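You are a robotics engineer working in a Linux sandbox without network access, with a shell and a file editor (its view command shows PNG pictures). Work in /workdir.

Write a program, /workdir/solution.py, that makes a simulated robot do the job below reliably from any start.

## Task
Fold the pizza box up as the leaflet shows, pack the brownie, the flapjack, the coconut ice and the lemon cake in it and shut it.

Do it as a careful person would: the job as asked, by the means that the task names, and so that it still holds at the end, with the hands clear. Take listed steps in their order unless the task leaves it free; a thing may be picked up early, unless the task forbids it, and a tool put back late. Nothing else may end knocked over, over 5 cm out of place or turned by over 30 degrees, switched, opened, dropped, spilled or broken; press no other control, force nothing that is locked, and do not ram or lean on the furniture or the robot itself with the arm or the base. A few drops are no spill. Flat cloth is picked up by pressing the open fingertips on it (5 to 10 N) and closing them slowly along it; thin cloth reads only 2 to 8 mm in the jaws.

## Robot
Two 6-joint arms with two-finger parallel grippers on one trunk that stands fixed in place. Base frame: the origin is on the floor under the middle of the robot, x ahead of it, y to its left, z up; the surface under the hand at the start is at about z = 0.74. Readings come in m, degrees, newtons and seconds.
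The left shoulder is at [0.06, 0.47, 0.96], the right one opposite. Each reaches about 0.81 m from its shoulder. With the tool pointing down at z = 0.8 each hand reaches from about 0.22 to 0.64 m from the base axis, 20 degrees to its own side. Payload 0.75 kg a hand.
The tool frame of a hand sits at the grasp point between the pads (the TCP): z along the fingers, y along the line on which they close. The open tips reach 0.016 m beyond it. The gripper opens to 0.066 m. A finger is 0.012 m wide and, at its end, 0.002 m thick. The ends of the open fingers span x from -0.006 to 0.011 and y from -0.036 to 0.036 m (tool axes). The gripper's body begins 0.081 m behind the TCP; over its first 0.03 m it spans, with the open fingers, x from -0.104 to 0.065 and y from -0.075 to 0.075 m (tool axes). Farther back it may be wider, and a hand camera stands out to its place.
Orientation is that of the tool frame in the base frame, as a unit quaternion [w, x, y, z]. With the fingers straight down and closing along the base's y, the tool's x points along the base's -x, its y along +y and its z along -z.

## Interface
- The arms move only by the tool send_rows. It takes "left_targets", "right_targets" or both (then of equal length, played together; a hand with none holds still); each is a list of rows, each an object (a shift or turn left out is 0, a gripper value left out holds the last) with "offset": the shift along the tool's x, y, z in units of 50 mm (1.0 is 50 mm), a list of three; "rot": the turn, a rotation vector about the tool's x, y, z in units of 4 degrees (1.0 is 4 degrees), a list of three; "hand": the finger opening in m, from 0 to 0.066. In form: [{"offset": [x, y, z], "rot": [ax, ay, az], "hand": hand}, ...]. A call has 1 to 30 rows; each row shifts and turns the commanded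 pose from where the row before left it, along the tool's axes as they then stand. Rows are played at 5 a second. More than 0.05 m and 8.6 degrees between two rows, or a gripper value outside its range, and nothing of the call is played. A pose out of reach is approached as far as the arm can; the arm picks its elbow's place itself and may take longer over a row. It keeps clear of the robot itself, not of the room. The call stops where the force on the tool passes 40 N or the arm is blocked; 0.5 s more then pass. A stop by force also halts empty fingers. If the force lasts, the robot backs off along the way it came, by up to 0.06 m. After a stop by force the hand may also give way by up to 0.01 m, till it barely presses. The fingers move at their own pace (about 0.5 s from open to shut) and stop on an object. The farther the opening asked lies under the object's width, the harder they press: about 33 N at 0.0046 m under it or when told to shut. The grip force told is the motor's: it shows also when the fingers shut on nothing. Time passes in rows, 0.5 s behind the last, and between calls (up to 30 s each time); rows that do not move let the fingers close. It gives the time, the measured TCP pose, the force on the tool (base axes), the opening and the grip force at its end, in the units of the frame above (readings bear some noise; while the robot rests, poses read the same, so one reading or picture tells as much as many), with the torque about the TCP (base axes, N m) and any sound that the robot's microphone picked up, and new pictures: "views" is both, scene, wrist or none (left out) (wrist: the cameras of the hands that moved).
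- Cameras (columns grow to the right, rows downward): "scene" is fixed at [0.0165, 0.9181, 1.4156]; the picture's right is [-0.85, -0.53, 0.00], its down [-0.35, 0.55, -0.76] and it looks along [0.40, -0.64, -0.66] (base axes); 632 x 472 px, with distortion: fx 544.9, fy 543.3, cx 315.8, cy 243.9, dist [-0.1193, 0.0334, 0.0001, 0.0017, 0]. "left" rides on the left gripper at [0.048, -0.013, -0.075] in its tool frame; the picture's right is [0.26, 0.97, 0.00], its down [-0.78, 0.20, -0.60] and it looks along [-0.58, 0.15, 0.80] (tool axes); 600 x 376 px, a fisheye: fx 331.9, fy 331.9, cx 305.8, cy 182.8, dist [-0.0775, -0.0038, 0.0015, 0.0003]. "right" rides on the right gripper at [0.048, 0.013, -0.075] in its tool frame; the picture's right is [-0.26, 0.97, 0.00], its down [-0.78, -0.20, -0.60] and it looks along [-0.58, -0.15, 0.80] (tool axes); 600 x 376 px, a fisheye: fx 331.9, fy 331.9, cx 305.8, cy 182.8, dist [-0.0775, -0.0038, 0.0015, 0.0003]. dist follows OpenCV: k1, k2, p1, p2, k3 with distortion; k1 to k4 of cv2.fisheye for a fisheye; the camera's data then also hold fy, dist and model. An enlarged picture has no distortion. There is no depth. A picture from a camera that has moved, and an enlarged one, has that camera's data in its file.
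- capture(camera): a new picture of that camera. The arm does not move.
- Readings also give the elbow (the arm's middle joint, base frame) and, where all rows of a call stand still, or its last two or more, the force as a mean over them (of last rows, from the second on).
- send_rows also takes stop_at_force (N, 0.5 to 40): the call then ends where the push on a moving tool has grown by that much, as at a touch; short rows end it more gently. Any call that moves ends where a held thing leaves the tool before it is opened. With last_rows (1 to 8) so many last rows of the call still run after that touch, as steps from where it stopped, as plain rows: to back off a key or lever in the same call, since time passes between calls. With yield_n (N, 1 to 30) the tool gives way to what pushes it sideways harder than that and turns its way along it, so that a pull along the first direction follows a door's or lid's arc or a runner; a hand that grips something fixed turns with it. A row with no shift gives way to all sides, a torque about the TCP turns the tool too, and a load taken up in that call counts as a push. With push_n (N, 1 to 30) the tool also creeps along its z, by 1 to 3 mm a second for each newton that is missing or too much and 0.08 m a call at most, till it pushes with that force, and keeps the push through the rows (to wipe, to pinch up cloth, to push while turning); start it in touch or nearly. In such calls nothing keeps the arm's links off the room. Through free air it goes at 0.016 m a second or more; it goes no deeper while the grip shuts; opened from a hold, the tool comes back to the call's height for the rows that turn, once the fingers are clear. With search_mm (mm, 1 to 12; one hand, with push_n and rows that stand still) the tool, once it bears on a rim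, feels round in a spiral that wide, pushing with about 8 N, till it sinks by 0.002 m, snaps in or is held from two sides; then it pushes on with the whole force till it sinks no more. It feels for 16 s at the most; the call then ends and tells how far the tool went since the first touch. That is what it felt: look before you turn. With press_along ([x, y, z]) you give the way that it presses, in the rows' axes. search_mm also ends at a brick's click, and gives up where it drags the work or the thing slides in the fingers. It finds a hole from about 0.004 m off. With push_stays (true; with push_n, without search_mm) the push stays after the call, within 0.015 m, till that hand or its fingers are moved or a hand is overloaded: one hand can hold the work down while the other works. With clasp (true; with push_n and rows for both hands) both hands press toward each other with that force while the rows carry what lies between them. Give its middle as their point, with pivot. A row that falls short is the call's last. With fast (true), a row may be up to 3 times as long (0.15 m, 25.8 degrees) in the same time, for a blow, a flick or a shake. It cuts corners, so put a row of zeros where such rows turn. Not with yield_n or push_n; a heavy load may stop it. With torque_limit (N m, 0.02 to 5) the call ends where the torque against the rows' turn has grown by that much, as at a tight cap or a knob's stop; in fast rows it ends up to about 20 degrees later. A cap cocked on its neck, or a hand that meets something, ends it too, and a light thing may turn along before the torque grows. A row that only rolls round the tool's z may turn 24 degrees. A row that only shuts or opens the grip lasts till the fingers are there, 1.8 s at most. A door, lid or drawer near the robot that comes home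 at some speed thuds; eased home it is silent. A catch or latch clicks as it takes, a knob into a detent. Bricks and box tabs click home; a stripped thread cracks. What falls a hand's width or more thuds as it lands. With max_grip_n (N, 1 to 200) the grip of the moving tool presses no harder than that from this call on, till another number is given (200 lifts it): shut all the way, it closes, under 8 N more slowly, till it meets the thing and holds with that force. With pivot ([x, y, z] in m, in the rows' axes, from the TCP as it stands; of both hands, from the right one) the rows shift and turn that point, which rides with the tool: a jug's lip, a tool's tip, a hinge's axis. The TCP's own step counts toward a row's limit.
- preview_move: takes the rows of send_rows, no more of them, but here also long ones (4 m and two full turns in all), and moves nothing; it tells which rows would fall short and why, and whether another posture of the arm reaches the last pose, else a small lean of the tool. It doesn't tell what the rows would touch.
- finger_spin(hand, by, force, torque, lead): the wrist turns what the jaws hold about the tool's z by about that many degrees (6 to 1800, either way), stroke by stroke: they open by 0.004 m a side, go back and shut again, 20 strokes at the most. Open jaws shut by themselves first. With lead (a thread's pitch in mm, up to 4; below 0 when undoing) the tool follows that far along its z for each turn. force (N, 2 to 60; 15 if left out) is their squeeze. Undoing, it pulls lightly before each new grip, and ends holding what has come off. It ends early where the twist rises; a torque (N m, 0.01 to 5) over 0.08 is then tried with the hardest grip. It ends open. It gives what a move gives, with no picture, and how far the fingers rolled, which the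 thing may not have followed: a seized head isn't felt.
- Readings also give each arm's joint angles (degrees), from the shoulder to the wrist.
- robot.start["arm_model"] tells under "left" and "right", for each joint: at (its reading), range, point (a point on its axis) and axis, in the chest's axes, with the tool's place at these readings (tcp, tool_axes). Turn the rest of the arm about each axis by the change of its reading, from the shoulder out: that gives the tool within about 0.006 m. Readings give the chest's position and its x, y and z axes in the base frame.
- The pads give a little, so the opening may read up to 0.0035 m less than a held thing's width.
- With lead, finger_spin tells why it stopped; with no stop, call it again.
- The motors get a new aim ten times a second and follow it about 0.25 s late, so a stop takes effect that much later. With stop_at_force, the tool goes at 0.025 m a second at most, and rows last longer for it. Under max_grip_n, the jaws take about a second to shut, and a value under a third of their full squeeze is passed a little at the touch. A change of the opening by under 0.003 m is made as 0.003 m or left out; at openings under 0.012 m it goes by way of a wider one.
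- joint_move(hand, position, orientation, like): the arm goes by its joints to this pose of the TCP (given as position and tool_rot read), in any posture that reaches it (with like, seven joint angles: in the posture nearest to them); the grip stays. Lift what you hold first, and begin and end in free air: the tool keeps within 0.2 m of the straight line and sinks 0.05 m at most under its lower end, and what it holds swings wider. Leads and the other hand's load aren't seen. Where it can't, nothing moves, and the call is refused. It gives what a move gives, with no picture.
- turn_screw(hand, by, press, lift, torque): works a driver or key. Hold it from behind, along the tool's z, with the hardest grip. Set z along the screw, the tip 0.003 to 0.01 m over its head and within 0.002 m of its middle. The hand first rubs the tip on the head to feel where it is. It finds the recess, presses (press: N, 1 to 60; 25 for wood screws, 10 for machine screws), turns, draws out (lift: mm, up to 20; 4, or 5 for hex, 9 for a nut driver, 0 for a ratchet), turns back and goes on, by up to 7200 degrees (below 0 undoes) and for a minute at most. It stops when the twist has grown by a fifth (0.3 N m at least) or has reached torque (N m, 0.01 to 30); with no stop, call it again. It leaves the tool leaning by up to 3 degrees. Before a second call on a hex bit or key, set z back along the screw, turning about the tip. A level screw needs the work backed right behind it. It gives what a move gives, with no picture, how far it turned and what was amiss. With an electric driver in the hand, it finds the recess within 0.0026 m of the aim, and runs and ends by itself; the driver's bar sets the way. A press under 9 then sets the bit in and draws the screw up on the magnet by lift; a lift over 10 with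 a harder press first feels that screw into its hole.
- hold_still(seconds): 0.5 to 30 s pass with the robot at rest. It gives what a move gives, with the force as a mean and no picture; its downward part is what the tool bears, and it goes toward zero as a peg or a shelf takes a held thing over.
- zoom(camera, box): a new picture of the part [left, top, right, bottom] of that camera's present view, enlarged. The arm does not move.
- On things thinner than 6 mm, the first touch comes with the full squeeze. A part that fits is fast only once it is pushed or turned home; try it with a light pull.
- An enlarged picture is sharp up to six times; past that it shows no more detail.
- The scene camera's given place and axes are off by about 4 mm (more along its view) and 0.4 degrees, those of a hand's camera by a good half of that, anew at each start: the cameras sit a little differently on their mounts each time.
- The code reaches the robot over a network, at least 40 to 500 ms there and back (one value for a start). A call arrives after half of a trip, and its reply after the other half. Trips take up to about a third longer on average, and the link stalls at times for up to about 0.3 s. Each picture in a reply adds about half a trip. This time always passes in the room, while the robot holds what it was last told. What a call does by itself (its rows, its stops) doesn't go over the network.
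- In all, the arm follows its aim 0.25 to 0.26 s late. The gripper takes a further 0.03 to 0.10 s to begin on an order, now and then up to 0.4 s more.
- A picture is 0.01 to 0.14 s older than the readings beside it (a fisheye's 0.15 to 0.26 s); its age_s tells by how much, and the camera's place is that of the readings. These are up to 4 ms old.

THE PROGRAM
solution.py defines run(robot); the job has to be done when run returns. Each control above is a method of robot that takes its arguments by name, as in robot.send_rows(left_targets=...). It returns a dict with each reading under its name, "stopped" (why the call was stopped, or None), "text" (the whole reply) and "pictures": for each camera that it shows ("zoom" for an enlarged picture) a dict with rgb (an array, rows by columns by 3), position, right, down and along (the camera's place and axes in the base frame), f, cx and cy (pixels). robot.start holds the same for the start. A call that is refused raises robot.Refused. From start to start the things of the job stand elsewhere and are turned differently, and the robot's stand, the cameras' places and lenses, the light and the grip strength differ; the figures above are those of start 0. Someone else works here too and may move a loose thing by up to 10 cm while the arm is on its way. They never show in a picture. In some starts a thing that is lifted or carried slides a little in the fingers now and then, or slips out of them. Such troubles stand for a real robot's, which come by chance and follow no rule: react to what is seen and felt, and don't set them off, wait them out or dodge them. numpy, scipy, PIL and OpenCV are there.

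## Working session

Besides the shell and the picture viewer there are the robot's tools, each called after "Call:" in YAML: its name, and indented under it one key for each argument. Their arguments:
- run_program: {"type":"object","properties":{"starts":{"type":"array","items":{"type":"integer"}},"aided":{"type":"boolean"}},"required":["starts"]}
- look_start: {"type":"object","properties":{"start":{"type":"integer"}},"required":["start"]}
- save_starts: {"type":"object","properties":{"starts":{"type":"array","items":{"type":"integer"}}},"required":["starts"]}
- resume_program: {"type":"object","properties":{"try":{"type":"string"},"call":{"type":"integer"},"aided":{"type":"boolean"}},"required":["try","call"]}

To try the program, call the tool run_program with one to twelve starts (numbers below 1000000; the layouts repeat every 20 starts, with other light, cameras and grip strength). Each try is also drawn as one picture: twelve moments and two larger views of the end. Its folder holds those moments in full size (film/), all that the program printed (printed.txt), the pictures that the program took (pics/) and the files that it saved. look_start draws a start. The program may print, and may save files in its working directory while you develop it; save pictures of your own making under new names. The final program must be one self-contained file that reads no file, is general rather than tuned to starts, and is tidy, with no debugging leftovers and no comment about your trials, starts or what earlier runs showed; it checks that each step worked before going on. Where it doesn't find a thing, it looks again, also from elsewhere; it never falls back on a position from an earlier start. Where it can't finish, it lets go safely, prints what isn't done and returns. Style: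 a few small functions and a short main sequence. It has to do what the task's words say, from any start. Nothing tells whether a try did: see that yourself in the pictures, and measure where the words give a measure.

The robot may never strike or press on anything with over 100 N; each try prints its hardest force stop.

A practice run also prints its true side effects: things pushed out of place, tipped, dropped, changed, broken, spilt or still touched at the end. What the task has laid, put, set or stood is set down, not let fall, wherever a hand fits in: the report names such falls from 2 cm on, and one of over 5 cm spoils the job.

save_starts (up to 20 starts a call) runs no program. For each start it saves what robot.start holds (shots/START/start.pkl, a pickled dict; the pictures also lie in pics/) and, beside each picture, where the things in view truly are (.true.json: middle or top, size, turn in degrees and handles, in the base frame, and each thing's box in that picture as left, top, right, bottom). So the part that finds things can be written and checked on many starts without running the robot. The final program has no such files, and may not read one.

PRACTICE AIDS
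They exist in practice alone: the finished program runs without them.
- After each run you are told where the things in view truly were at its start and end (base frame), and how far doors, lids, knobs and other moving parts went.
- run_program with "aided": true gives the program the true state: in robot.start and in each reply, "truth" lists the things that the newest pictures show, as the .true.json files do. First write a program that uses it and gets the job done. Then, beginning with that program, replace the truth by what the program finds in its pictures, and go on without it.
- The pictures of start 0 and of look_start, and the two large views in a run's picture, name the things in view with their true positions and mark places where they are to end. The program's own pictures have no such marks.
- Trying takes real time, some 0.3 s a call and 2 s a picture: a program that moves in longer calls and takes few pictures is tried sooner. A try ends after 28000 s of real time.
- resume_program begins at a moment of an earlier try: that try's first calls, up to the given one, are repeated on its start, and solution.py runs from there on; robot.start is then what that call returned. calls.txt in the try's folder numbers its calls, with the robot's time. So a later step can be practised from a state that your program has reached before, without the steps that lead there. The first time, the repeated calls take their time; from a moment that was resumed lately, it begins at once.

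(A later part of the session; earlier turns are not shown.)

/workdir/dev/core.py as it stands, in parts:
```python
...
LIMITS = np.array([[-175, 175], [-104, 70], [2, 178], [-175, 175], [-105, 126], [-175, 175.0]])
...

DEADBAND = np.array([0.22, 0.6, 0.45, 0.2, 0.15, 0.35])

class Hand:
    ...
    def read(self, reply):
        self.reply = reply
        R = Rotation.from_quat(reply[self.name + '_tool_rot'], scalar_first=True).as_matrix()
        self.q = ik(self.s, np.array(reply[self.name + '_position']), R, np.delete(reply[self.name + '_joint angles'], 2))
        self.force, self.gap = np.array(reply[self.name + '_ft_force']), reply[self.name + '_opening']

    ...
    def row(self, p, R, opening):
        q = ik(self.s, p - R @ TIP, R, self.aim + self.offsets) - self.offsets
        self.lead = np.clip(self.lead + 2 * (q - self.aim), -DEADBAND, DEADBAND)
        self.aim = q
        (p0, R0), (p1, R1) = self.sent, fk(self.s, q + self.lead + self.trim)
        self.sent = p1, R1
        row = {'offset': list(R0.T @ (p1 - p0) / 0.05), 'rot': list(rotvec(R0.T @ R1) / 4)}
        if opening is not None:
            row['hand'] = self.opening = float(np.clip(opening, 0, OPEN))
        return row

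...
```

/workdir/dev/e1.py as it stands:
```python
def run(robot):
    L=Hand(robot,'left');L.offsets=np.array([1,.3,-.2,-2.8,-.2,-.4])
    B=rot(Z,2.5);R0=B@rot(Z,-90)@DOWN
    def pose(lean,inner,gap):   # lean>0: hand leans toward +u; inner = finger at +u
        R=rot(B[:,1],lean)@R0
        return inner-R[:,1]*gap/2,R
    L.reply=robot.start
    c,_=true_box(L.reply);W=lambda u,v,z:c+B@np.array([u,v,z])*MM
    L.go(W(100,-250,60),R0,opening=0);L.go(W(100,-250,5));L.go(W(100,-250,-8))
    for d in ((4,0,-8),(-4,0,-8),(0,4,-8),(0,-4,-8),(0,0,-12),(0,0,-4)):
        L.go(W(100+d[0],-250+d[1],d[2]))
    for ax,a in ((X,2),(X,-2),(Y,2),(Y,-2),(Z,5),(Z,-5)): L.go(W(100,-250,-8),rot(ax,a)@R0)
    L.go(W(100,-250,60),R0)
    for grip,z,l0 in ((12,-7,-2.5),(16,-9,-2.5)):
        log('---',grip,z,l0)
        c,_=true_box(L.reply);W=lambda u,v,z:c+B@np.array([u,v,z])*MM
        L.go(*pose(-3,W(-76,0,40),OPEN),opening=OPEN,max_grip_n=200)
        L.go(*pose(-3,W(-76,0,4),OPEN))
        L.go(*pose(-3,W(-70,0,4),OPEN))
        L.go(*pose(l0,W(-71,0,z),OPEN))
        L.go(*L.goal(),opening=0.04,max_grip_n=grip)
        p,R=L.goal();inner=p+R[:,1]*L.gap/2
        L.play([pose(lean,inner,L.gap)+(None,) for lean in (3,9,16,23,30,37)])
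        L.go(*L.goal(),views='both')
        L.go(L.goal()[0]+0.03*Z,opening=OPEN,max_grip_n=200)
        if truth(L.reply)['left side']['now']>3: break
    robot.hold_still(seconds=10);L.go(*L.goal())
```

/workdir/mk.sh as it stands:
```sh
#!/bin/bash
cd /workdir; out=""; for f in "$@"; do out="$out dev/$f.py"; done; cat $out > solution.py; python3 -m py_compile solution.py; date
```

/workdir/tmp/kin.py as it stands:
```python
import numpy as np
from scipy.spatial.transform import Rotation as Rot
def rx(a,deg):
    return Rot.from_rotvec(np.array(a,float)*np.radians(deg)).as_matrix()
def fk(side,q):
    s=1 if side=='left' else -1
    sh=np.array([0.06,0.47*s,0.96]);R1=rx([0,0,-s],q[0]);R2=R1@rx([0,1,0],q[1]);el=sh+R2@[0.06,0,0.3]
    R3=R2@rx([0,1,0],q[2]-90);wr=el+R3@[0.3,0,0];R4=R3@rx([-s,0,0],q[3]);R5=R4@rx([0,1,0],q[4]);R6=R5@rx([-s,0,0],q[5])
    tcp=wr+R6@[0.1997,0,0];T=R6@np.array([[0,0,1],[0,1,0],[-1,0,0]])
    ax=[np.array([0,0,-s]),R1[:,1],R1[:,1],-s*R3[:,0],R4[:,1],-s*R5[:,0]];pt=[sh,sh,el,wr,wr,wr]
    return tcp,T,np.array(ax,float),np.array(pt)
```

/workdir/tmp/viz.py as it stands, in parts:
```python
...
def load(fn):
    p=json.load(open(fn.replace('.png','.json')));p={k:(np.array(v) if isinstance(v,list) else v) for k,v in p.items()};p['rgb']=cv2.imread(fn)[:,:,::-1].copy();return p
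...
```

Call:
run_program:
  starts: [18]
  aided: true

```text
start 18: the program ran to its end; ended at 52 s after 34 calls; force stops 0; side effects: none; picture: runs/010_start18/film.png
truly, at the start (base frame, m): pizza box middle [0.392, 0.191, 0.741], turned 3.0 degrees; brownie middle [0.499, -0.299, 0.759], turned -117.0 degrees; pizza box inside top [0.392, 0.192, 0.743], turned 3.0 degrees; flapjack middle [0.537, -0.222, 0.759], turned -115.0 degrees; coconut ice middle [0.409, -0.255, 0.759], turned -113.0 degrees; lemon cake middle [0.448, -0.178, 0.759], turned -116.0 degrees; pizza box left front ear middle [0.285, 0.068, 0.741], turned to -0.0 degrees (shut 90.0, open 0.0); square cake slab middle [0.473, -0.238, 0.744], turned -116.0 degrees; pizza box front wall middle [0.397, 0.074, 0.741], turned to -0.0 degrees (shut 90.0, open 0.0); pizza box wall top middle [0.398, 0.045, 0.741], turned to -0.0 degrees (shut 90.0, open 0.0); pizza box left side middle [0.28, 0.186, 0.741], turned to 0.0 degrees (shut 90.0, open 0.0); pizza box inner wall middle [0.399, 0.016, 0.741], turned to 0.0 degrees (shut 90.0, open 0.0); pizza box right front ear middle [0.509, 0.078, 0.741], turned to -0.0 degrees (shut 90.0, open 0.0); pizza box left back ear middle [0.275, 0.302, 0.741], turned to 0.0 degrees (shut 90.0, open 0.0); pizza box right side middle [0.504, 0.196, 0.741], turned to 0.0 degrees (shut 90.0, open 0.0); pizza box back wall middle [0.386, 0.308, 0.741], turned to -0.0 degrees (shut 90.0, open 0.0)
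truly, at the end (base frame, m): pizza box middle [0.392, 0.191, 0.741], turned 3.0 degrees; brownie middle [0.499, -0.299, 0.759], turned -117.0 degrees; pizza box inside top [0.392, 0.192, 0.743], turned 3.0 degrees; flapjack middle [0.537, -0.222, 0.759], turned -115.0 degrees; coconut ice middle [0.409, -0.255, 0.759], turned -113.0 degrees; lemon cake middle [0.448, -0.178, 0.759], turned -116.0 degrees; pizza box left front ear middle [0.285, 0.068, 0.741], turned to -0.0 degrees (shut 90.0, open 0.0); pizza box left side middle [0.28, 0.186, 0.741], turned to 0.0 degrees (shut 90.0, open 0.0); pizza box front wall middle [0.397, 0.074, 0.741], turned to -0.0 degrees (shut 90.0, open 0.0); pizza box wall top middle [0.398, 0.045, 0.741], turned to -0.0 degrees (shut 90.0, open 0.0); pizza box inner wall middle [0.399, 0.016, 0.741], turned to 0.0 degrees (shut 90.0, open 0.0); pizza box left back ear middle [0.275, 0.302, 0.741], turned to 0.0 degrees (shut 90.0, open 0.0); square cake slab middle [0.473, -0.238, 0.744], turned -116.0 degrees; pizza box back wall middle [0.386, 0.308, 0.741], turned to -0.0 degrees (shut 90.0, open 0.0); pizza box right front ear middle [0.509, 0.078, 0.741], turned to -0.0 degrees (shut 90.0, open 0.0); pizza box right side middle [0.504, 0.196, 0.741], turned to 0.0 degrees (shut 90.0, open 0.0)
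truly, parts that move: pizza box left front ear turns from 90 (shut) to 0 (open) degrees: -0 at the start, -0 to -0 on the way, -0 at the end; pizza box front wall turns from 90 (shut) to 0 (open) degrees: -0 at the start, -0 to -0 on the way, -0 at the end; pizza box wall top turns from 90 (shut) to 0 (open) degrees: -0 at the start, -0 to -0 on the way, -0 at the end; pizza box left side turns from 90 (shut) to 0 (open) degrees: 0 at the start, 0 to 0 on the way, 0 at the end; pizza box inner wall turns from 90 (shut) to 0 (open) degrees: 0 at the start, 0 to 0 on the way, 0 at the end; pizza box right front ear turns from 90 (shut) to 0 (open) degrees: -0 at the start, -0 to -0 on the way, -0 at the end; pizza box left back ear turns from 90 (shut) to 0 (open) degrees: 0 at the start, 0 to 0 on the way, 0 at the end; pizza box right side turns from 90 (shut) to 0 (open) degrees: 0 at the start, 0 to 0 on the way, 0 at the end
```

```bash
cd /workdir; tail -n +17 runs/010*/log.txt; cat > tmp/stiff.py <<'EOF'
import sys,pickle,glob;sys.path.insert(0,'tmp')
from kin import *
np.set_printoptions(suppress=True,precision=2,linewidth=200)
D=[];T=[]
for f in sum([glob.glob(g) for g in sys.argv[1:]],[]):
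    for s,qc,q,aim,F,M in pickle.load(open(f,'rb')):
        t,R,ax,pt=fk('left' if s>0 else 'right',q);J=np.vstack([np.cross(ax,t-pt).T,ax.T]);D.append(q-qc);T.append(J.T@np.r_[F,M])
D=np.array(D);T=np.array(T)
for j in range(6):
    k=np.polyfit(D[:,j],T[:,j],1);print(j,'Nm/deg',k,'Nm/rad',k[0]*57.3,'res',np.std(T[:,j]-np.polyval(k,D[:,j])),'range',np.ptp(D[:,j]))
EOF
python3 tmp/stiff.py 'runs/010*/rec.pkl'
```

```text
--- 12 -7 -2.5
l 22.2 aim [283 186  38] e [-113.9 -144.6  101.6] F [ 2 -3  1] g66.1/0  box 392,191,0 y3 
l 23.2 aim [283 186   2] e [-116.8 -141.2  104.4] F [ 0 -1  1] g66.1/0  box 392,191,0 y3 
l 23.9 aim [289 187   2] e [-115.1 -135.4  100.3] F [ 0 -4 -1] g66.1/0  box 392,191,0 y3 
l 24.7 aim [288 186  -8] e [-113.9 -138.   107.5] F [0 0 1] g66.1/0  box 392,191,0 y3 
l 27.2 aim [288 186  -8] e [-112.9 -138.2  106.6] F [1 0 1] g38.8/0  box 392,191,0 y3 
l 29.0 aim [292 187   4] e [-113.9 -135.8  106. ] F [ 0 -1  1] g38.8/0  box 392,191,0 y3 
l 29.8 aim [292 187   4] e [-114.8 -135.7  105.8] F [-1  0  1] g38.8/0  box 392,191,0 y3 
l 30.7 aim [292 187  34] e [-118.5 -128.8  100.3] F [ 1  0 -1] g66.1/0  box 392,191,0 y3 
--- 16 -9 -2.5
l 32.5 aim [283 186  38] e [-114.  -139.3  109.1] F [-1  4  0] g66.1/0  box 392,191,0 y3 
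l 33.3 aim [283 186   2] e [-115.9 -142.1  107.7] F [1 0 0] g66.1/0  box 392,191,0 y3 
l 34.0 aim [289 187   2] e [-115.9 -137.5  103.4] F [ 0 -1  1] g66.1/0  box 392,191,0 y3 
l 34.8 aim [288 186 -10] e [-112.8 -138.7  109.4] F [0 0 1] g66.1/0  box 392,191,0 y3 
l 37.0 aim [288 186 -10] e [-112.1 -138.2  106.7] F [0 0 0] g38.8/0  box 392,191,0 y3 
l 38.8 aim [292 187   2] e [-113.7 -135.4  105.3] F [ 1 -1  2] g38.8/0  box 392,191,0 y3 
l 39.6 aim [292 187   2] e [-114.9 -135.5  105.6] F [ 0 -1  1] g38.8/0  box 392,191,0 y3 
l 41.0 aim [292 187  32] e [-117.7 -129.1   99.1] F [ 0  0 -2] g66.1/0  box 392,191,0 y3 
l 52.3 aim [292 187  32] e [-117.2 -131.   101.8] F [ 1  0 -1] g66.1/0  box 392,191,0 y3 
0 Nm/deg [-0.01  0.12] Nm/rad -0.5632666451161078 res 0.25211885638279596 range 21.01123043452595
1 Nm/deg [-0.01 -0.18] Nm/rad -0.31658451236806295 res 0.5470930549182818 range 26.2943525497802
2 Nm/deg [-0.   -0.29] Nm/rad -0.2164913575595208 res 0.9698161270841323 range 56.19833394211636
3 Nm/deg [0. 0.] Nm/rad 0.14519180670280127 res 0.13096562587176339 range 23.341431559746013
4 Nm/deg [ 0.   -0.26] Nm/rad 0.281710588833056 res 0.8889235356029612 range 50.69042941331196
5 Nm/deg [ 0.   -0.01] Nm/rad 0.017450956538509393 res 0.03960005045193413 range 21.332255164316138
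```

```bash
cd /workdir; python3 - <<'EOF'
s=open('dev/core.py').read()
s=s.replace("""        self.lead = np.clip(""","""        if not reachable(q):
            raise Trouble(f'the {self.name} hand cannot reach {np.round(p, 3)} {np.round(q)}')
        self.lead = np.clip(""")
s=s.replace("DEADBAND =","""def reachable(q, margin=1.5):
    return bool(np.all(q > LIMITS[:, 0] + margin) and np.all(q < LIMITS[:, 1] - margin) and q[2] > 22 + margin)


class Trouble(Exception):
    pass


DEADBAND =""")
open('dev/core.py','w').write(s)
s=open('dev/e1.py').read().replace('100,-250','170,100').replace('100+d[0],-250','170+d[0],100')
open('dev/e1.py','w').write(s)
EOF
./mk.sh core dbg e1
```

```text
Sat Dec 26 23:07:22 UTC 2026
```

Call:
run_program:
  starts: [18]
  aided: true

```text
start 18: the program ran to its end; ended at 49 s after 34 calls; force stops 2, the hardest at 42 N; side effects: none; picture: runs/011_start18/film.png
truly, at the start (base frame, m): pizza box middle [0.392, 0.191, 0.741], turned 3.0 degrees; brownie middle [0.499, -0.299, 0.759], turned -117.0 degrees; pizza box inside top [0.392, 0.192, 0.743], turned 3.0 degrees; flapjack middle [0.537, -0.222, 0.759], turned -115.0 degrees; coconut ice middle [0.409, -0.255, 0.759], turned -113.0 degrees; lemon cake middle [0.448, -0.178, 0.759], turned -116.0 degrees; pizza box left front ear middle [0.285, 0.068, 0.741], turned to -0.0 degrees (shut 90.0, open 0.0); square cake slab middle [0.473, -0.238, 0.744], turned -116.0 degrees; pizza box front wall middle [0.397, 0.074, 0.741], turned to -0.0 degrees (shut 90.0, open 0.0); pizza box wall top middle [0.398, 0.045, 0.741], turned to -0.0 degrees (shut 90.0, open 0.0); pizza box left side middle [0.28, 0.186, 0.741], turned to 0.0 degrees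 (shut 90.0, open 0.0); pizza box inner wall middle [0.399, 0.016, 0.741], turned to 0.0 degrees (shut 90.0, open 0.0); pizza box right front ear middle [0.509, 0.078, 0.741], turned to -0.0 degrees (shut 90.0, open 0.0); pizza box left back ear middle [0.275, 0.302, 0.741], turned to 0.0 degrees (shut 90.0, open 0.0); pizza box right side middle [0.504, 0.196, 0.741], turned to 0.0 degrees (shut 90.0, open 0.0); pizza box back wall middle [0.386, 0.308, 0.741], turned to -0.0 degrees (shut 90.0, open 0.0)
truly, at the end (base frame, m): pizza box middle [0.405, 0.187, 0.741], turned 3.0 degrees; brownie middle [0.499, -0.299, 0.759], turned -117.0 degrees; pizza box inside top [0.405, 0.189, 0.743], turned 3.0 degrees; flapjack middle [0.537, -0.222, 0.759], turned -115.0 degrees; coconut ice middle [0.409, -0.255, 0.759], turned -113.0 degrees; lemon cake middle [0.448, -0.178, 0.759], turned -116.0 degrees; pizza box left side middle [0.293, 0.181, 0.742], turned to 0.0 degrees (shut 90.0, open 0.0); pizza box left front ear middle [0.301, 0.064, 0.742], turned to 0.1 degrees (shut 90.0, open 0.0); pizza box left back ear middle [0.287, 0.297, 0.742], turned to 0.5 degrees (shut 90.0, open 0.0); pizza box front wall middle [0.412, 0.07, 0.742], turned to 0.2 degrees (shut 90.0, open 0.0); pizza box back wall middle [0.398, 0.305, 0.742], turned to 0.1 degrees (shut 90.0, open 0.0); pizza box wall top middle [0.414, 0.042, 0.742], turned to -0.0 degrees (shut 90.0, open 0.0); pizza box inner wall middle [0.416, 0.013, 0.742], turned to -0.0 degrees (shut 90.0, open 0.0); pizza box right side middle [0.517, 0.194, 0.742], turned to 0.2 degrees (shut 90.0, open 0.0); pizza box left lid wing middle [0.29, 0.414, 0.742], turned to 0.1 degrees (shut 90.0, open 0.0); pizza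 box right front ear middle [0.524, 0.077, 0.742], turned to 0.3 degrees (shut 90.0, open 0.0)
truly, parts that move: pizza box left front ear turns from 90 (shut) to 0 (open) degrees: -0 at the start, -0 to 0.1 on the way, 0.1 at the end; pizza box front wall turns from 90 (shut) to 0 (open) degrees: -0 at the start, -0 to 0.4 on the way, 0.2 at the end; pizza box wall top turns from 90 (shut) to 0 (open) degrees: -0 at the start, -0 to -0 on the way, -0 at the end; pizza box left side turns from 90 (shut) to 0 (open) degrees: 0 at the start, 0 to 2.4 on the way, 0 at the end; pizza box inner wall turns from 90 (shut) to 0 (open) degrees: 0 at the start, 0 to 0 on the way, -0 at the end; pizza box right front ear turns from 90 (shut) to 0 (open) degrees: -0 at the start, -0 to 0.3 on the way, 0.3 at the end; pizza box left back ear turns from 90 (shut) to 0 (open) degrees: 0 at the start, 0 to 0.5 on the way, 0.5 at the end; pizza box right side turns from 90 (shut) to 0 (open) degrees: 0 at the start, 0 to 0.2 on the way, 0.2 at the end
```

```bash
cd /workdir; cat runs/011*/log.txt; python3 tmp/stiff.py 'runs/011*/rec.pkl'
```

```text
l 3.2 aim [557 298  60] e [-2.6 -1.7 -6.2] F [-4  1  0] g0.0/21  box 392,191,0 y3 
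l 4.2 aim [557 298   5] e [-3.3 -2.8 -5.1] F [0 0 1] g0.0/20  box 392,191,0 y3 
l 5.0 aim [557 298  -8] e [-2.9 -2.7  6.8] F [-12   4  20] g0.0/20  box 392,191,0 y3 
l 5.8 aim [561 298  -8] e [-6.8 -2.8  6.7] F [-19   7  21] g0.0/20  box 392,191,0 y3 
l 6.9 aim [553 298  -8] e [ 0.9 -2.5  7. ] F [-1  1 11] g0.0/20  box 392,191,0 y3 
l 7.7 aim [557 302  -8] e [-2.8 -6.7  6.9] F [-12   3  14] g0.0/20  box 392,191,0 y3 
l 8.5 aim [558 294  -8] e [-3.   1.3  6.8] F [-15   7  20] g0.0/20  box 392,191,0 y3 
l 9.3 aim [557 298 -12] e [-2.7 -2.7 10.7] F [-14   4  25] g0.0/20  box 392,191,0 y3 
l 10.1 aim [557 298  -4] e [-3.  -2.6  3. ] F [-3  1  9] g0.0/20  box 392,191,0 y3 
l 10.8 aim [557 298  -8] e [-2.8 -2.6  7.1] F [-13   6  18] g0.0/21  box 392,191,0 y3 
l 11.6 aim [557 298  -8] e [-2.7 -2.7  7. ] F [-5  1 12] g0.0/20  box 392,191,0 y3 
l 12.4 aim [557 298  -8] e [-2.7 -2.8  7. ] F [-12   4  15] g0.0/20  box 392,191,0 y3 
l 13.2 aim [557 298  -8] e [-2.6 -2.7  6.9] F [-6  2 12] g0.0/20  box 392,191,0 y3 
l 14.0 aim [557 298  -8] e [-1.7 -2.7  7. ] F [-11   4  14] g0.0/20  box 392,191,0 y3 
l 15.0 aim [557 298  -8] e [-2.3 -2.7  6.9] F [-12   3  15] g0.0/21  box 392,191,0 y3 
l 16.0 aim [557 298  60] e [-2.4 -2.8 -7.9] F [-1  1 -1] g0.0/20  box 392,191,0 y3 
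--- 12 -7 -2.5
l 18.1 aim [283 186  38] e [-0.5 -2.6  0.3] F [ 2 -3 -1] g66.1/0  box 392,191,0 y3 
l 18.9 aim [283 186   2] e [-2.5 -1.2  0.1] F [0 0 0] g66.1/0  box 392,191,0 y3 
l 19.7 aim [289 187   2] e [-1.2  0.1  0.2] F [-1  2  1] g66.1/0  box 392,191,1 y3 
l 20.5 aim [288 186  -8] e [ 0.2  0.3 10. ] F [-8 12 28] g66.1/0  box 392,191,0 y3 
l 26.1 aim [288 186  -8] e [ 0.3 -0.2 10. ] F [-9 13 31] g65.1/12  box 392,191,0 y3 
l 27.0 aim [295 187  13] e [ -4.1  -3.8 -10.2] F [ 1  0 -1] g66.1/0 L=1 box 395,188,0 y3 stopped in row 2 (left hand): the force on the tool passed its limit at 40 N (the readings are from after the 
l 27.8 aim [291 183   2] e [0.1 0.1 0. ] F [1 0 0] g66.1/0 L=1 box 395,188,0 y3 
l 28.7 aim [291 183  32] e [-0.4  0.7  0.1] F [ 0  0 -1] g66.1/0 L=1 box 395,188,0 y3 
--- 16 -9 -2.5
l 29.5 aim [286 183  38] e [ 0.2  2.7 -0.7] F [ 2 -2 -1] g66.1/0 L=1 box 395,188,0 y3 
l 30.3 aim [286 183   2] e [-1.8  1.5  0.6] F [1 0 0] g66.1/0 L=1 box 395,188,0 y3 
l 31.1 aim [292 184   2] e [-7.4  1.  -0.3] F [-5  4  7] g66.1/0 L=1 box 395,188,0 y3 
l 32.2 aim [291 183 -10] e [-5.7  0.6 12.4] F [-1  0  4] g65.8/0 L=1 box 395,188,0 y3 stopped in row 1 (left hand): the force on the tool passed its limit at 42 N (the readings are from after the 
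l 34.0 aim [285 184   2] e [-1.2 -0.7  0.6] F [-2  0  4] g42.3/8 L=2 box 400,188,0 y3 
l 35.8 aim [290 184  16] e [-0.9 -0.7  0.2] F [-2  1  4] g39.2/0  box 400,187,0 y3 
l 36.6 aim [290 184  16] e [-0.9 -0.7  0.2] F [-2  1  4] g39.2/0  box 400,187,0 y3 
l 37.9 aim [290 184  46] e [-1.5 -1.3 -3.2] F [ 2 -3 -1] g66.1/0  box 405,187,0 y3 
l 49.3 aim [290 184  46] e [-1.5 -0.5 -2.2] F [ 2 -1 -1] g66.1/0  box 405,187,0 y3 
0 Nm/deg [ 0.01 -0.02] Nm/rad 0.3192902137385745 res 0.36328593399641357 range 15.457077993893456
1 Nm/deg [ 0.04 -2.9 ] Nm/rad 2.4767677925453566 res 3.1211301037822805 range 18.852810447321133
2 Nm/deg [0.01 0.07] Nm/rad 0.5716987543440128 res 1.0068843304449335 range 26.595239478551164
3 Nm/deg [ 0.   -0.01] Nm/rad 0.1470207129788306 res 0.156041081141933 range 26.966466817244964
4 Nm/deg [0.05 1.23] Nm/rad 2.780772116635729 res 1.4137968249069726 range 43.65063571558517
5 Nm/deg [-0.    0.01] Nm/rad -0.06995860897956653 res 0.09912296611725285 range 29.268285974484627
```

```bash
cd /workdir; sed -i 's/^D=np.array(D);T=np.array(T)/D=np.array(D);T=np.array(T);ok=abs(D).max(1)<5.5;ok\&=~((abs(D[:,1])>1.5)\&(abs(T[:,1])<2));D=D[ok];T=T[ok];print(np.c_[D,T][:16])/' tmp/stiff.py; python3 tmp/stiff.py 'runs/011*/rec.pkl'
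```

```text
[[  0.12   0.03   0.52   0.77  -0.24   0.37   0.18   0.72   1.31   0.01   0.76   0.04]
 [  0.19   0.1   -0.74   1.04   0.52  -0.23   0.22  -0.47  -0.26   0.11   0.01   0.01]
 [  0.13  -1.23  -0.56   1.1    1.68  -0.32  -0.04  -7.99  -0.57   0.01   2.77   0.13]
 [  0.33  -1.39   0.6    0.97   1.88  -0.01  -0.04  -6.73   1.9    0.     4.38   0.17]
 [ -0.48   0.17  -1.13   1.17   1.32  -1.07  -0.3   -5.12  -2.01  -0.15   0.54  -0.01]
 [  0.57  -0.9    0.29   1.05   0.95   0.27   0.39  -4.92   0.73   0.15   2.55   0.13]
 [ -0.69  -1.42   0.64   1.04   1.25  -0.88  -1.05  -6.93   0.84  -0.39   3.5    0.09]
 [  0.17  -1.68  -0.62   0.99   2.01   0.25   0.28 -10.11  -1.28   0.19   3.13   0.18]
 [  0.15   0.44  -0.78   1.04   1.11   0.22   0.18  -3.96  -1.1    0.13   0.72   0.09]
 [ -0.21  -1.4    0.5    1.23   1.05  -0.72  -0.79  -6.33   0.49  -0.22   2.98  -0.02]
 [  0.36   0.01  -0.8    0.41   1.82   0.42   0.15  -5.13  -1.13   0.12   1.26   0.12]
 [ -0.22  -1.37   0.51   1.24   0.99  -0.59   0.11  -5.36   0.57   0.04   2.76   0.08]
 [ -0.22   0.18  -1.18   1.31   2.27  -0.82   0.08  -5.05  -0.88   0.02   1.4    0.06]
 [  0.22  -1.43   0.59   0.77   0.67  -0.76   0.09  -4.85   0.55  -0.14   2.43  -0.03]
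 [  0.13  -1.09  -0.07   0.96   1.36   0.55   0.4   -5.12   0.79   0.17   2.74   0.16]
 [ -0.01   0.72  -0.77   0.48   0.21  -0.73   0.22  -0.05  -1.11   0.03  -0.63  -0.04]]
0 Nm/deg [ 0.73 -0.08] Nm/rad 41.67213497957584 res 0.2826125241622102 range 1.8059934594140046
1 Nm/deg [ 2.37 -1.94] Nm/rad 135.60427455814238 res 2.2995531292678844 range 3.3750081759976354
2 Nm/deg [1.35 0.04] Nm/rad 77.4136412881764 res 0.6228283391232434 range 2.516648144852894
3 Nm/deg [-0.    0.01] Nm/rad -0.001122080721698089 res 0.1574185795525974 range 1.5043686003172922
4 Nm/deg [1.31 0.42] Nm/rad 74.98573429642724 res 0.9645404420820458 range 2.885828478574666
5 Nm/deg [0.03 0.03] Nm/rad 1.6127275647996855 res 0.10023244397487173 range 2.144040097674349
```

```bash
cd /workdir && ls . dev tmp runs | head -120 && cat mk.sh show.py
```

```text
.:
__pycache__
dev
mk.sh
pics
runs
shots
show.py
solution.py
start0
tmp

dev:
base.py
cal.py
core.py
dbg.py
e1.py
fing.py

runs:
002_start4
003_start0
004_start18
005_start13
005_start18
005_start4
006_start18
007_start18
008_start18
009_start18
010_start18
011_start18

tmp:
a.png
b.png
c.png
jfit.py
kin.py
m0.png
m12.png
m18.png
m6.png
maps.py
mosaic.png
mosaic.py
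pnp.py
stiff.py
trk.py
viz.py
#!/bin/bash
cd /workdir; out=""; for f in "$@"; do out="$out dev/$f.py"; done; cat $out > solution.py; python3 -m py_compile solution.py; date
#!/usr/bin/env python3
"""show.py RUNGLOB [pattern] [from] [count]: contact sheet of a run's pictures -> tmp/a.png"""
import sys;sys.path.insert(0,'/workdir/tmp')
from viz import *
import re,os
d=sorted(glob.glob('/workdir/runs/'+sys.argv[1]+'*'))[-1] if sys.argv[1]!='last' else max(glob.glob('/workdir/runs/*'),key=lambda x:(os.path.basename(x)[:3],os.path.getmtime(x)))
pat=sys.argv[2] if len(sys.argv)>2 else '.';a=int(sys.argv[3]) if len(sys.argv)>3 else 0;n=int(sys.argv[4]) if len(sys.argv)>4 else 9
fs=[f for f in sorted(glob.glob(d+'/pics/*.png'))+sorted(glob.glob(d+'/*.png')) if re.search(pat,os.path.basename(f)) and not os.path.basename(f).startswith(('000','film'))]
print(d,len(fs));fs=fs[a:][:n];ims=[]
for f in fs:
    im=cv2.imread(f);cv2.putText(im,os.path.basename(f)[:-4],(5,22),0,.7,(0,255,0),2);ims.append(im)
k=len(ims);sheet(ims,3 if k<=9 and k!=4 else 4,size=(500,374) if k<=9 and k!=4 else (400,300))
```

```bash
cd /workdir && cat dev/core.py dev/dbg.py dev/e1.py
```

```text
import numpy as np
import cv2
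from scipy.ndimage import map_coordinates
from scipy.spatial.transform import Rotation

X, Y, Z = np.eye(3)
MM = 0.001
TABLE = 0.740
DOWN = np.diag([-1.0, 1.0, -1.0])
TIP = np.array([0.0025, 0.0, 0.016])
OPEN = 0.066


def rot(axis, degrees):
    return Rotation.from_rotvec(np.asarray(axis, float) * np.radians(degrees)).as_matrix()


def rotvec(R):
    return Rotation.from_matrix(R).as_rotvec(degrees=True)


def unit(v):
    return np.asarray(v, float) / np.linalg.norm(v)


# ---------------------------------------------------------------- arm kinematics
UPPER, FORE, WRIST = np.hypot(0.06, 0.3), 0.3, 0.1997
FLANGE = np.array([[0, 0, 1], [0, 1, 0], [-1, 0, 0.0]])
LIMITS = np.array([[-175, 175], [-104, 70], [2, 178], [-175, 175], [-105, 126], [-175, 175.0]])


def shoulder(s):
    return np.array([0.06, 0.47 * s, 0.96])


def fk(s, q):
    R = rot(-s * Z, q[0]) @ rot(Y, q[1])
    p = shoulder(s) + R @ [0.06, 0, 0.3]
    R = R @ rot(Y, q[2] - 90)
    p = p + R[:, 0] * FORE
    R = R @ rot(-s * X, q[3]) @ rot(Y, q[4]) @ rot(-s * X, q[5])
    return p + R[:, 0] * WRIST, R @ FLANGE


def ik(s, p, R, near):
    w = p - WRIST * R[:, 2] - shoulder(s)
    d = min(np.linalg.norm(w), UPPER + FORE - 1e-6)
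    rise = np.degrees(np.arctan2(w[2], np.hypot(w[0], w[1])))
    a = np.degrees(np.arccos((UPPER ** 2 + d ** 2 - FORE ** 2) / (2 * UPPER * d)))
    b = np.degrees(np.arccos((FORE ** 2 + d ** 2 - UPPER ** 2) / (2 * FORE * d)))
    q0, q1 = -s * np.degrees(np.arctan2(w[1], w[0])), 90 - rise - a - np.degrees(np.arctan(0.2))
    M = (rot(-s * Z, q0) @ rot(Y, b - rise)).T @ R @ FLANGE.T
    q4 = np.degrees(np.arccos(np.clip(M[0, 0], -1, 1)))
    q3, q5 = -s * np.degrees(np.arctan2(M[1, 0], -M[2, 0])), -s * np.degrees(np.arctan2(M[0, 1], M[0, 2]))
    both = np.array([[q0, q1, b - rise - q1 + 90, q3 + f * 180, q4 * (1 - 2 * f), q5 + f * 180] for f in (0, 1)])
    both[:, 3:] = near[3:] + (both[:, 3:] - near[3:] + 180) % 360 - 180
    return both[np.argmin(abs(both - near).sum(1))]


def reachable(q, margin=1.5):
    return bool(np.all(q > LIMITS[:, 0] + margin) and np.all(q < LIMITS[:, 1] - margin) and q[2] > 22 + margin)


class Trouble(Exception):
    pass


DEADBAND = np.array([0.22, 0.6, 0.45, 0.2, 0.15, 0.35])


class Hand:
    def __init__(self, robot, name):
        self.robot, self.name, self.s = robot, name, 1 if name == 'left' else -1
        self.offsets, self.mount = np.zeros(6), np.zeros(6)
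        self.q = np.delete(robot.start[name + '_joint angles'], 2)
        self.read(robot.start)
        self.aim, self.lead, self.trim = self.q.copy(), np.zeros(6), np.zeros(6)
        self.sent = fk(self.s, self.q)
        self.opening = OPEN

    def read(self, reply):
        self.reply = reply
        R = Rotation.from_quat(reply[self.name + '_tool_rot'], scalar_first=True).as_matrix()
        self.q = ik(self.s, np.array(reply[self.name + '_position']), R, np.delete(reply[self.name + '_joint angles'], 2))
        self.force, self.gap = np.array(reply[self.name + '_ft_force']), reply[self.name + '_opening']

    def pose(self):
        """True place of the point between the fingertips, and the tool's axes."""
        p, R = fk(self.s, self.q + self.offsets)
        return p + R @ TIP, R

    def goal(self):
        p, R = fk(self.s, self.aim + self.offsets)
        return p + R @ TIP, R

    def row(self, p, R, opening):
        q = ik(self.s, p - R @ TIP, R, self.aim + self.offsets) - self.offsets
        if not reachable(q):
            raise Trouble(f'the {self.name} hand cannot reach {np.round(p, 3)} {np.round(q)}')
        self.lead = np.clip(self.lead + 2 * (q - self.aim), -DEADBAND, DEADBAND)
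        self.aim = q
        (p0, R0), (p1, R1) = self.sent, fk(self.s, q + self.lead + self.trim)
        self.sent = p1, R1
        row = {'offset': list(R0.T @ (p1 - p0) / 0.05), 'rot': list(rotvec(R0.T @ R1) / 4)}
        if opening is not None:
            row['hand'] = self.opening = float(np.clip(opening, 0, OPEN))
        return row

    def rows(self, path, step=0.04, turn=7.0):
        rows = []
        for p, R, opening in path:
            (p0, R0), g0 = self.goal(), self.opening
            R = R0 if R is None else R
            r = rotvec(R @ R0.T)
            n = int(np.ceil(max(np.linalg.norm(p - p0) / step, np.linalg.norm(r) / turn, 0.1) - 1e-3))
            for t in np.arange(1, n + 1) / n:
                rows.append(self.row(p0 + t * (p - p0), rot(r, t) @ R0, opening))
        return rows

    def play(self, path, step=0.04, turn=7.0, **options):
        rows = self.rows(path, step, turn)
        for i in range(0, len(rows), 30):
            last = i + 30 >= len(rows)
            reply = self.robot.send_rows(**{self.name + '_targets': rows[i:i + 30]},
                                         **{k: v for k, v in options.items() if last or k != 'views'})
            self.read(reply)
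            trace(self)
            if reply['stopped']:
                self.resync()
                break
        return reply

    def resync(self):
        self.aim, self.lead, self.trim = self.q.copy(), np.zeros(6), np.zeros(6)
        self.sent = fk(self.s, self.q)

    def go(self, p, R=None, opening=None, **options):
        return self.play([(np.asarray(p, float), R, opening)], **options)

    def settle(self, tolerance=1.5 * MM, tries=2):
        for _ in range(tries):
            if np.linalg.norm(self.pose()[0] - self.goal()[0]) < tolerance:
                return
            self.trim += 0.5 * (self.aim - self.q)
            self.go(*self.goal())


import pickle
np.set_printoptions(suppress=True, linewidth=200, precision=1)
LOG = open('log.txt', 'w')
SHORT = {'left side': 'L', 'right side': 'R', 'left front ear': 'lf', 'right front ear': 'rf', 'left back ear': 'lb', 'right back ear': 'rb',
         'front wall': 'F', 'wall top': 'T', 'inner wall': 'I', 'back wall': 'B', 'lid': 'lid', 'left lid wing': 'lw', 'right lid wing': 'rw', 'lid flap': 'fl'}
def log(*a): print(*a, file=LOG, flush=True)
def truth(reply):
    return {t['name'].replace('pizza box ', ''): t for t in reply.get('truth', [])}
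def angles(reply):
    T = truth(reply)
    s = ' '.join(f'{v}={T[k]["now"]:.0f}' for k, v in SHORT.items() if k in T and abs(T[k]['now']) > 0.5)
    if 'pizza box' in T:
        b = T['pizza box']; s += f' box {b["centre"][0]*1000:.0f},{b["centre"][1]*1000:.0f},{b["centre"][2]*1000-741:.0f} y{b["yaw"]:.0f}' + (f' tilt{b["tilt"]}' if b['tilt'] else '')
    return s
REC=[]
def trace(h):
    REC.append((h.s,ik(h.s,*h.sent,h.q),h.q.copy(),h.aim.copy(),h.force.copy(),np.array(h.reply[h.name+'_moment'])));pickle.dump(REC,open('rec.pkl','wb'))
    (p, R), (g, G) = h.pose(), h.goal(); r = h.reply
    log(f'{h.name[0]} {r["t"]:.1f} aim', np.round((g - TABLE * Z) * 1000).astype(int), 'e', (p - g) * 1000, 'F', np.round(h.force).astype(int), f'g{h.gap*1000:.1f}/{r[h.name+"_gripper_force"]:.0f}', angles(r), (r['stopped'] or '')[:110],
        *[l for l in r['text'].split('\n') if any(w in l for w in ('sound', 'heard', 'short', 'reach', 'click', 'thud'))])
def true_box(reply):
    T = truth(reply); c = np.array(T['pizza box']['centre']); c[2] = TABLE
    return c, rot(Z, T['pizza box']['yaw'])
def run(robot):
    L=Hand(robot,'left');L.offsets=np.array([1,.3,-.2,-2.8,-.2,-.4])
    B=rot(Z,2.5);R0=B@rot(Z,-90)@DOWN
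    def pose(lean,inner,gap):   # lean>0: hand leans toward +u; inner = finger at +u
        R=rot(B[:,1],lean)@R0
        return inner-R[:,1]*gap/2,R
    L.reply=robot.start
    c,_=true_box(L.reply);W=lambda u,v,z:c+B@np.array([u,v,z])*MM
    L.go(W(170,100,60),R0,opening=0);L.go(W(170,100,5));L.go(W(170,100,-8))
    for d in ((4,0,-8),(-4,0,-8),(0,4,-8),(0,-4,-8),(0,0,-12),(0,0,-4)):
        L.go(W(170+d[0],100+d[1],d[2]))
    for ax,a in ((X,2),(X,-2),(Y,2),(Y,-2),(Z,5),(Z,-5)): L.go(W(170,100,-8),rot(ax,a)@R0)
    L.go(W(170,100,60),R0)
    for grip,z,l0 in ((12,-7,-2.5),(16,-9,-2.5)):
        log('---',grip,z,l0)
        c,_=true_box(L.reply);W=lambda u,v,z:c+B@np.array([u,v,z])*MM
        L.go(*pose(-3,W(-76,0,40),OPEN),opening=OPEN,max_grip_n=200)
        L.go(*pose(-3,W(-76,0,4),OPEN))
        L.go(*pose(-3,W(-70,0,4),OPEN))
        L.go(*pose(l0,W(-71,0,z),OPEN))
        L.go(*L.goal(),opening=0.04,max_grip_n=grip)
        p,R=L.goal();inner=p+R[:,1]*L.gap/2
        L.play([pose(lean,inner,L.gap)+(None,) for lean in (3,9,16,23,30,37)])
        L.go(*L.goal(),views='both')
        L.go(L.goal()[0]+0.03*Z,opening=OPEN,max_grip_n=200)
        if truth(L.reply)['left side']['now']>3: break
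    robot.hold_still(seconds=10);L.go(*L.goal())
```

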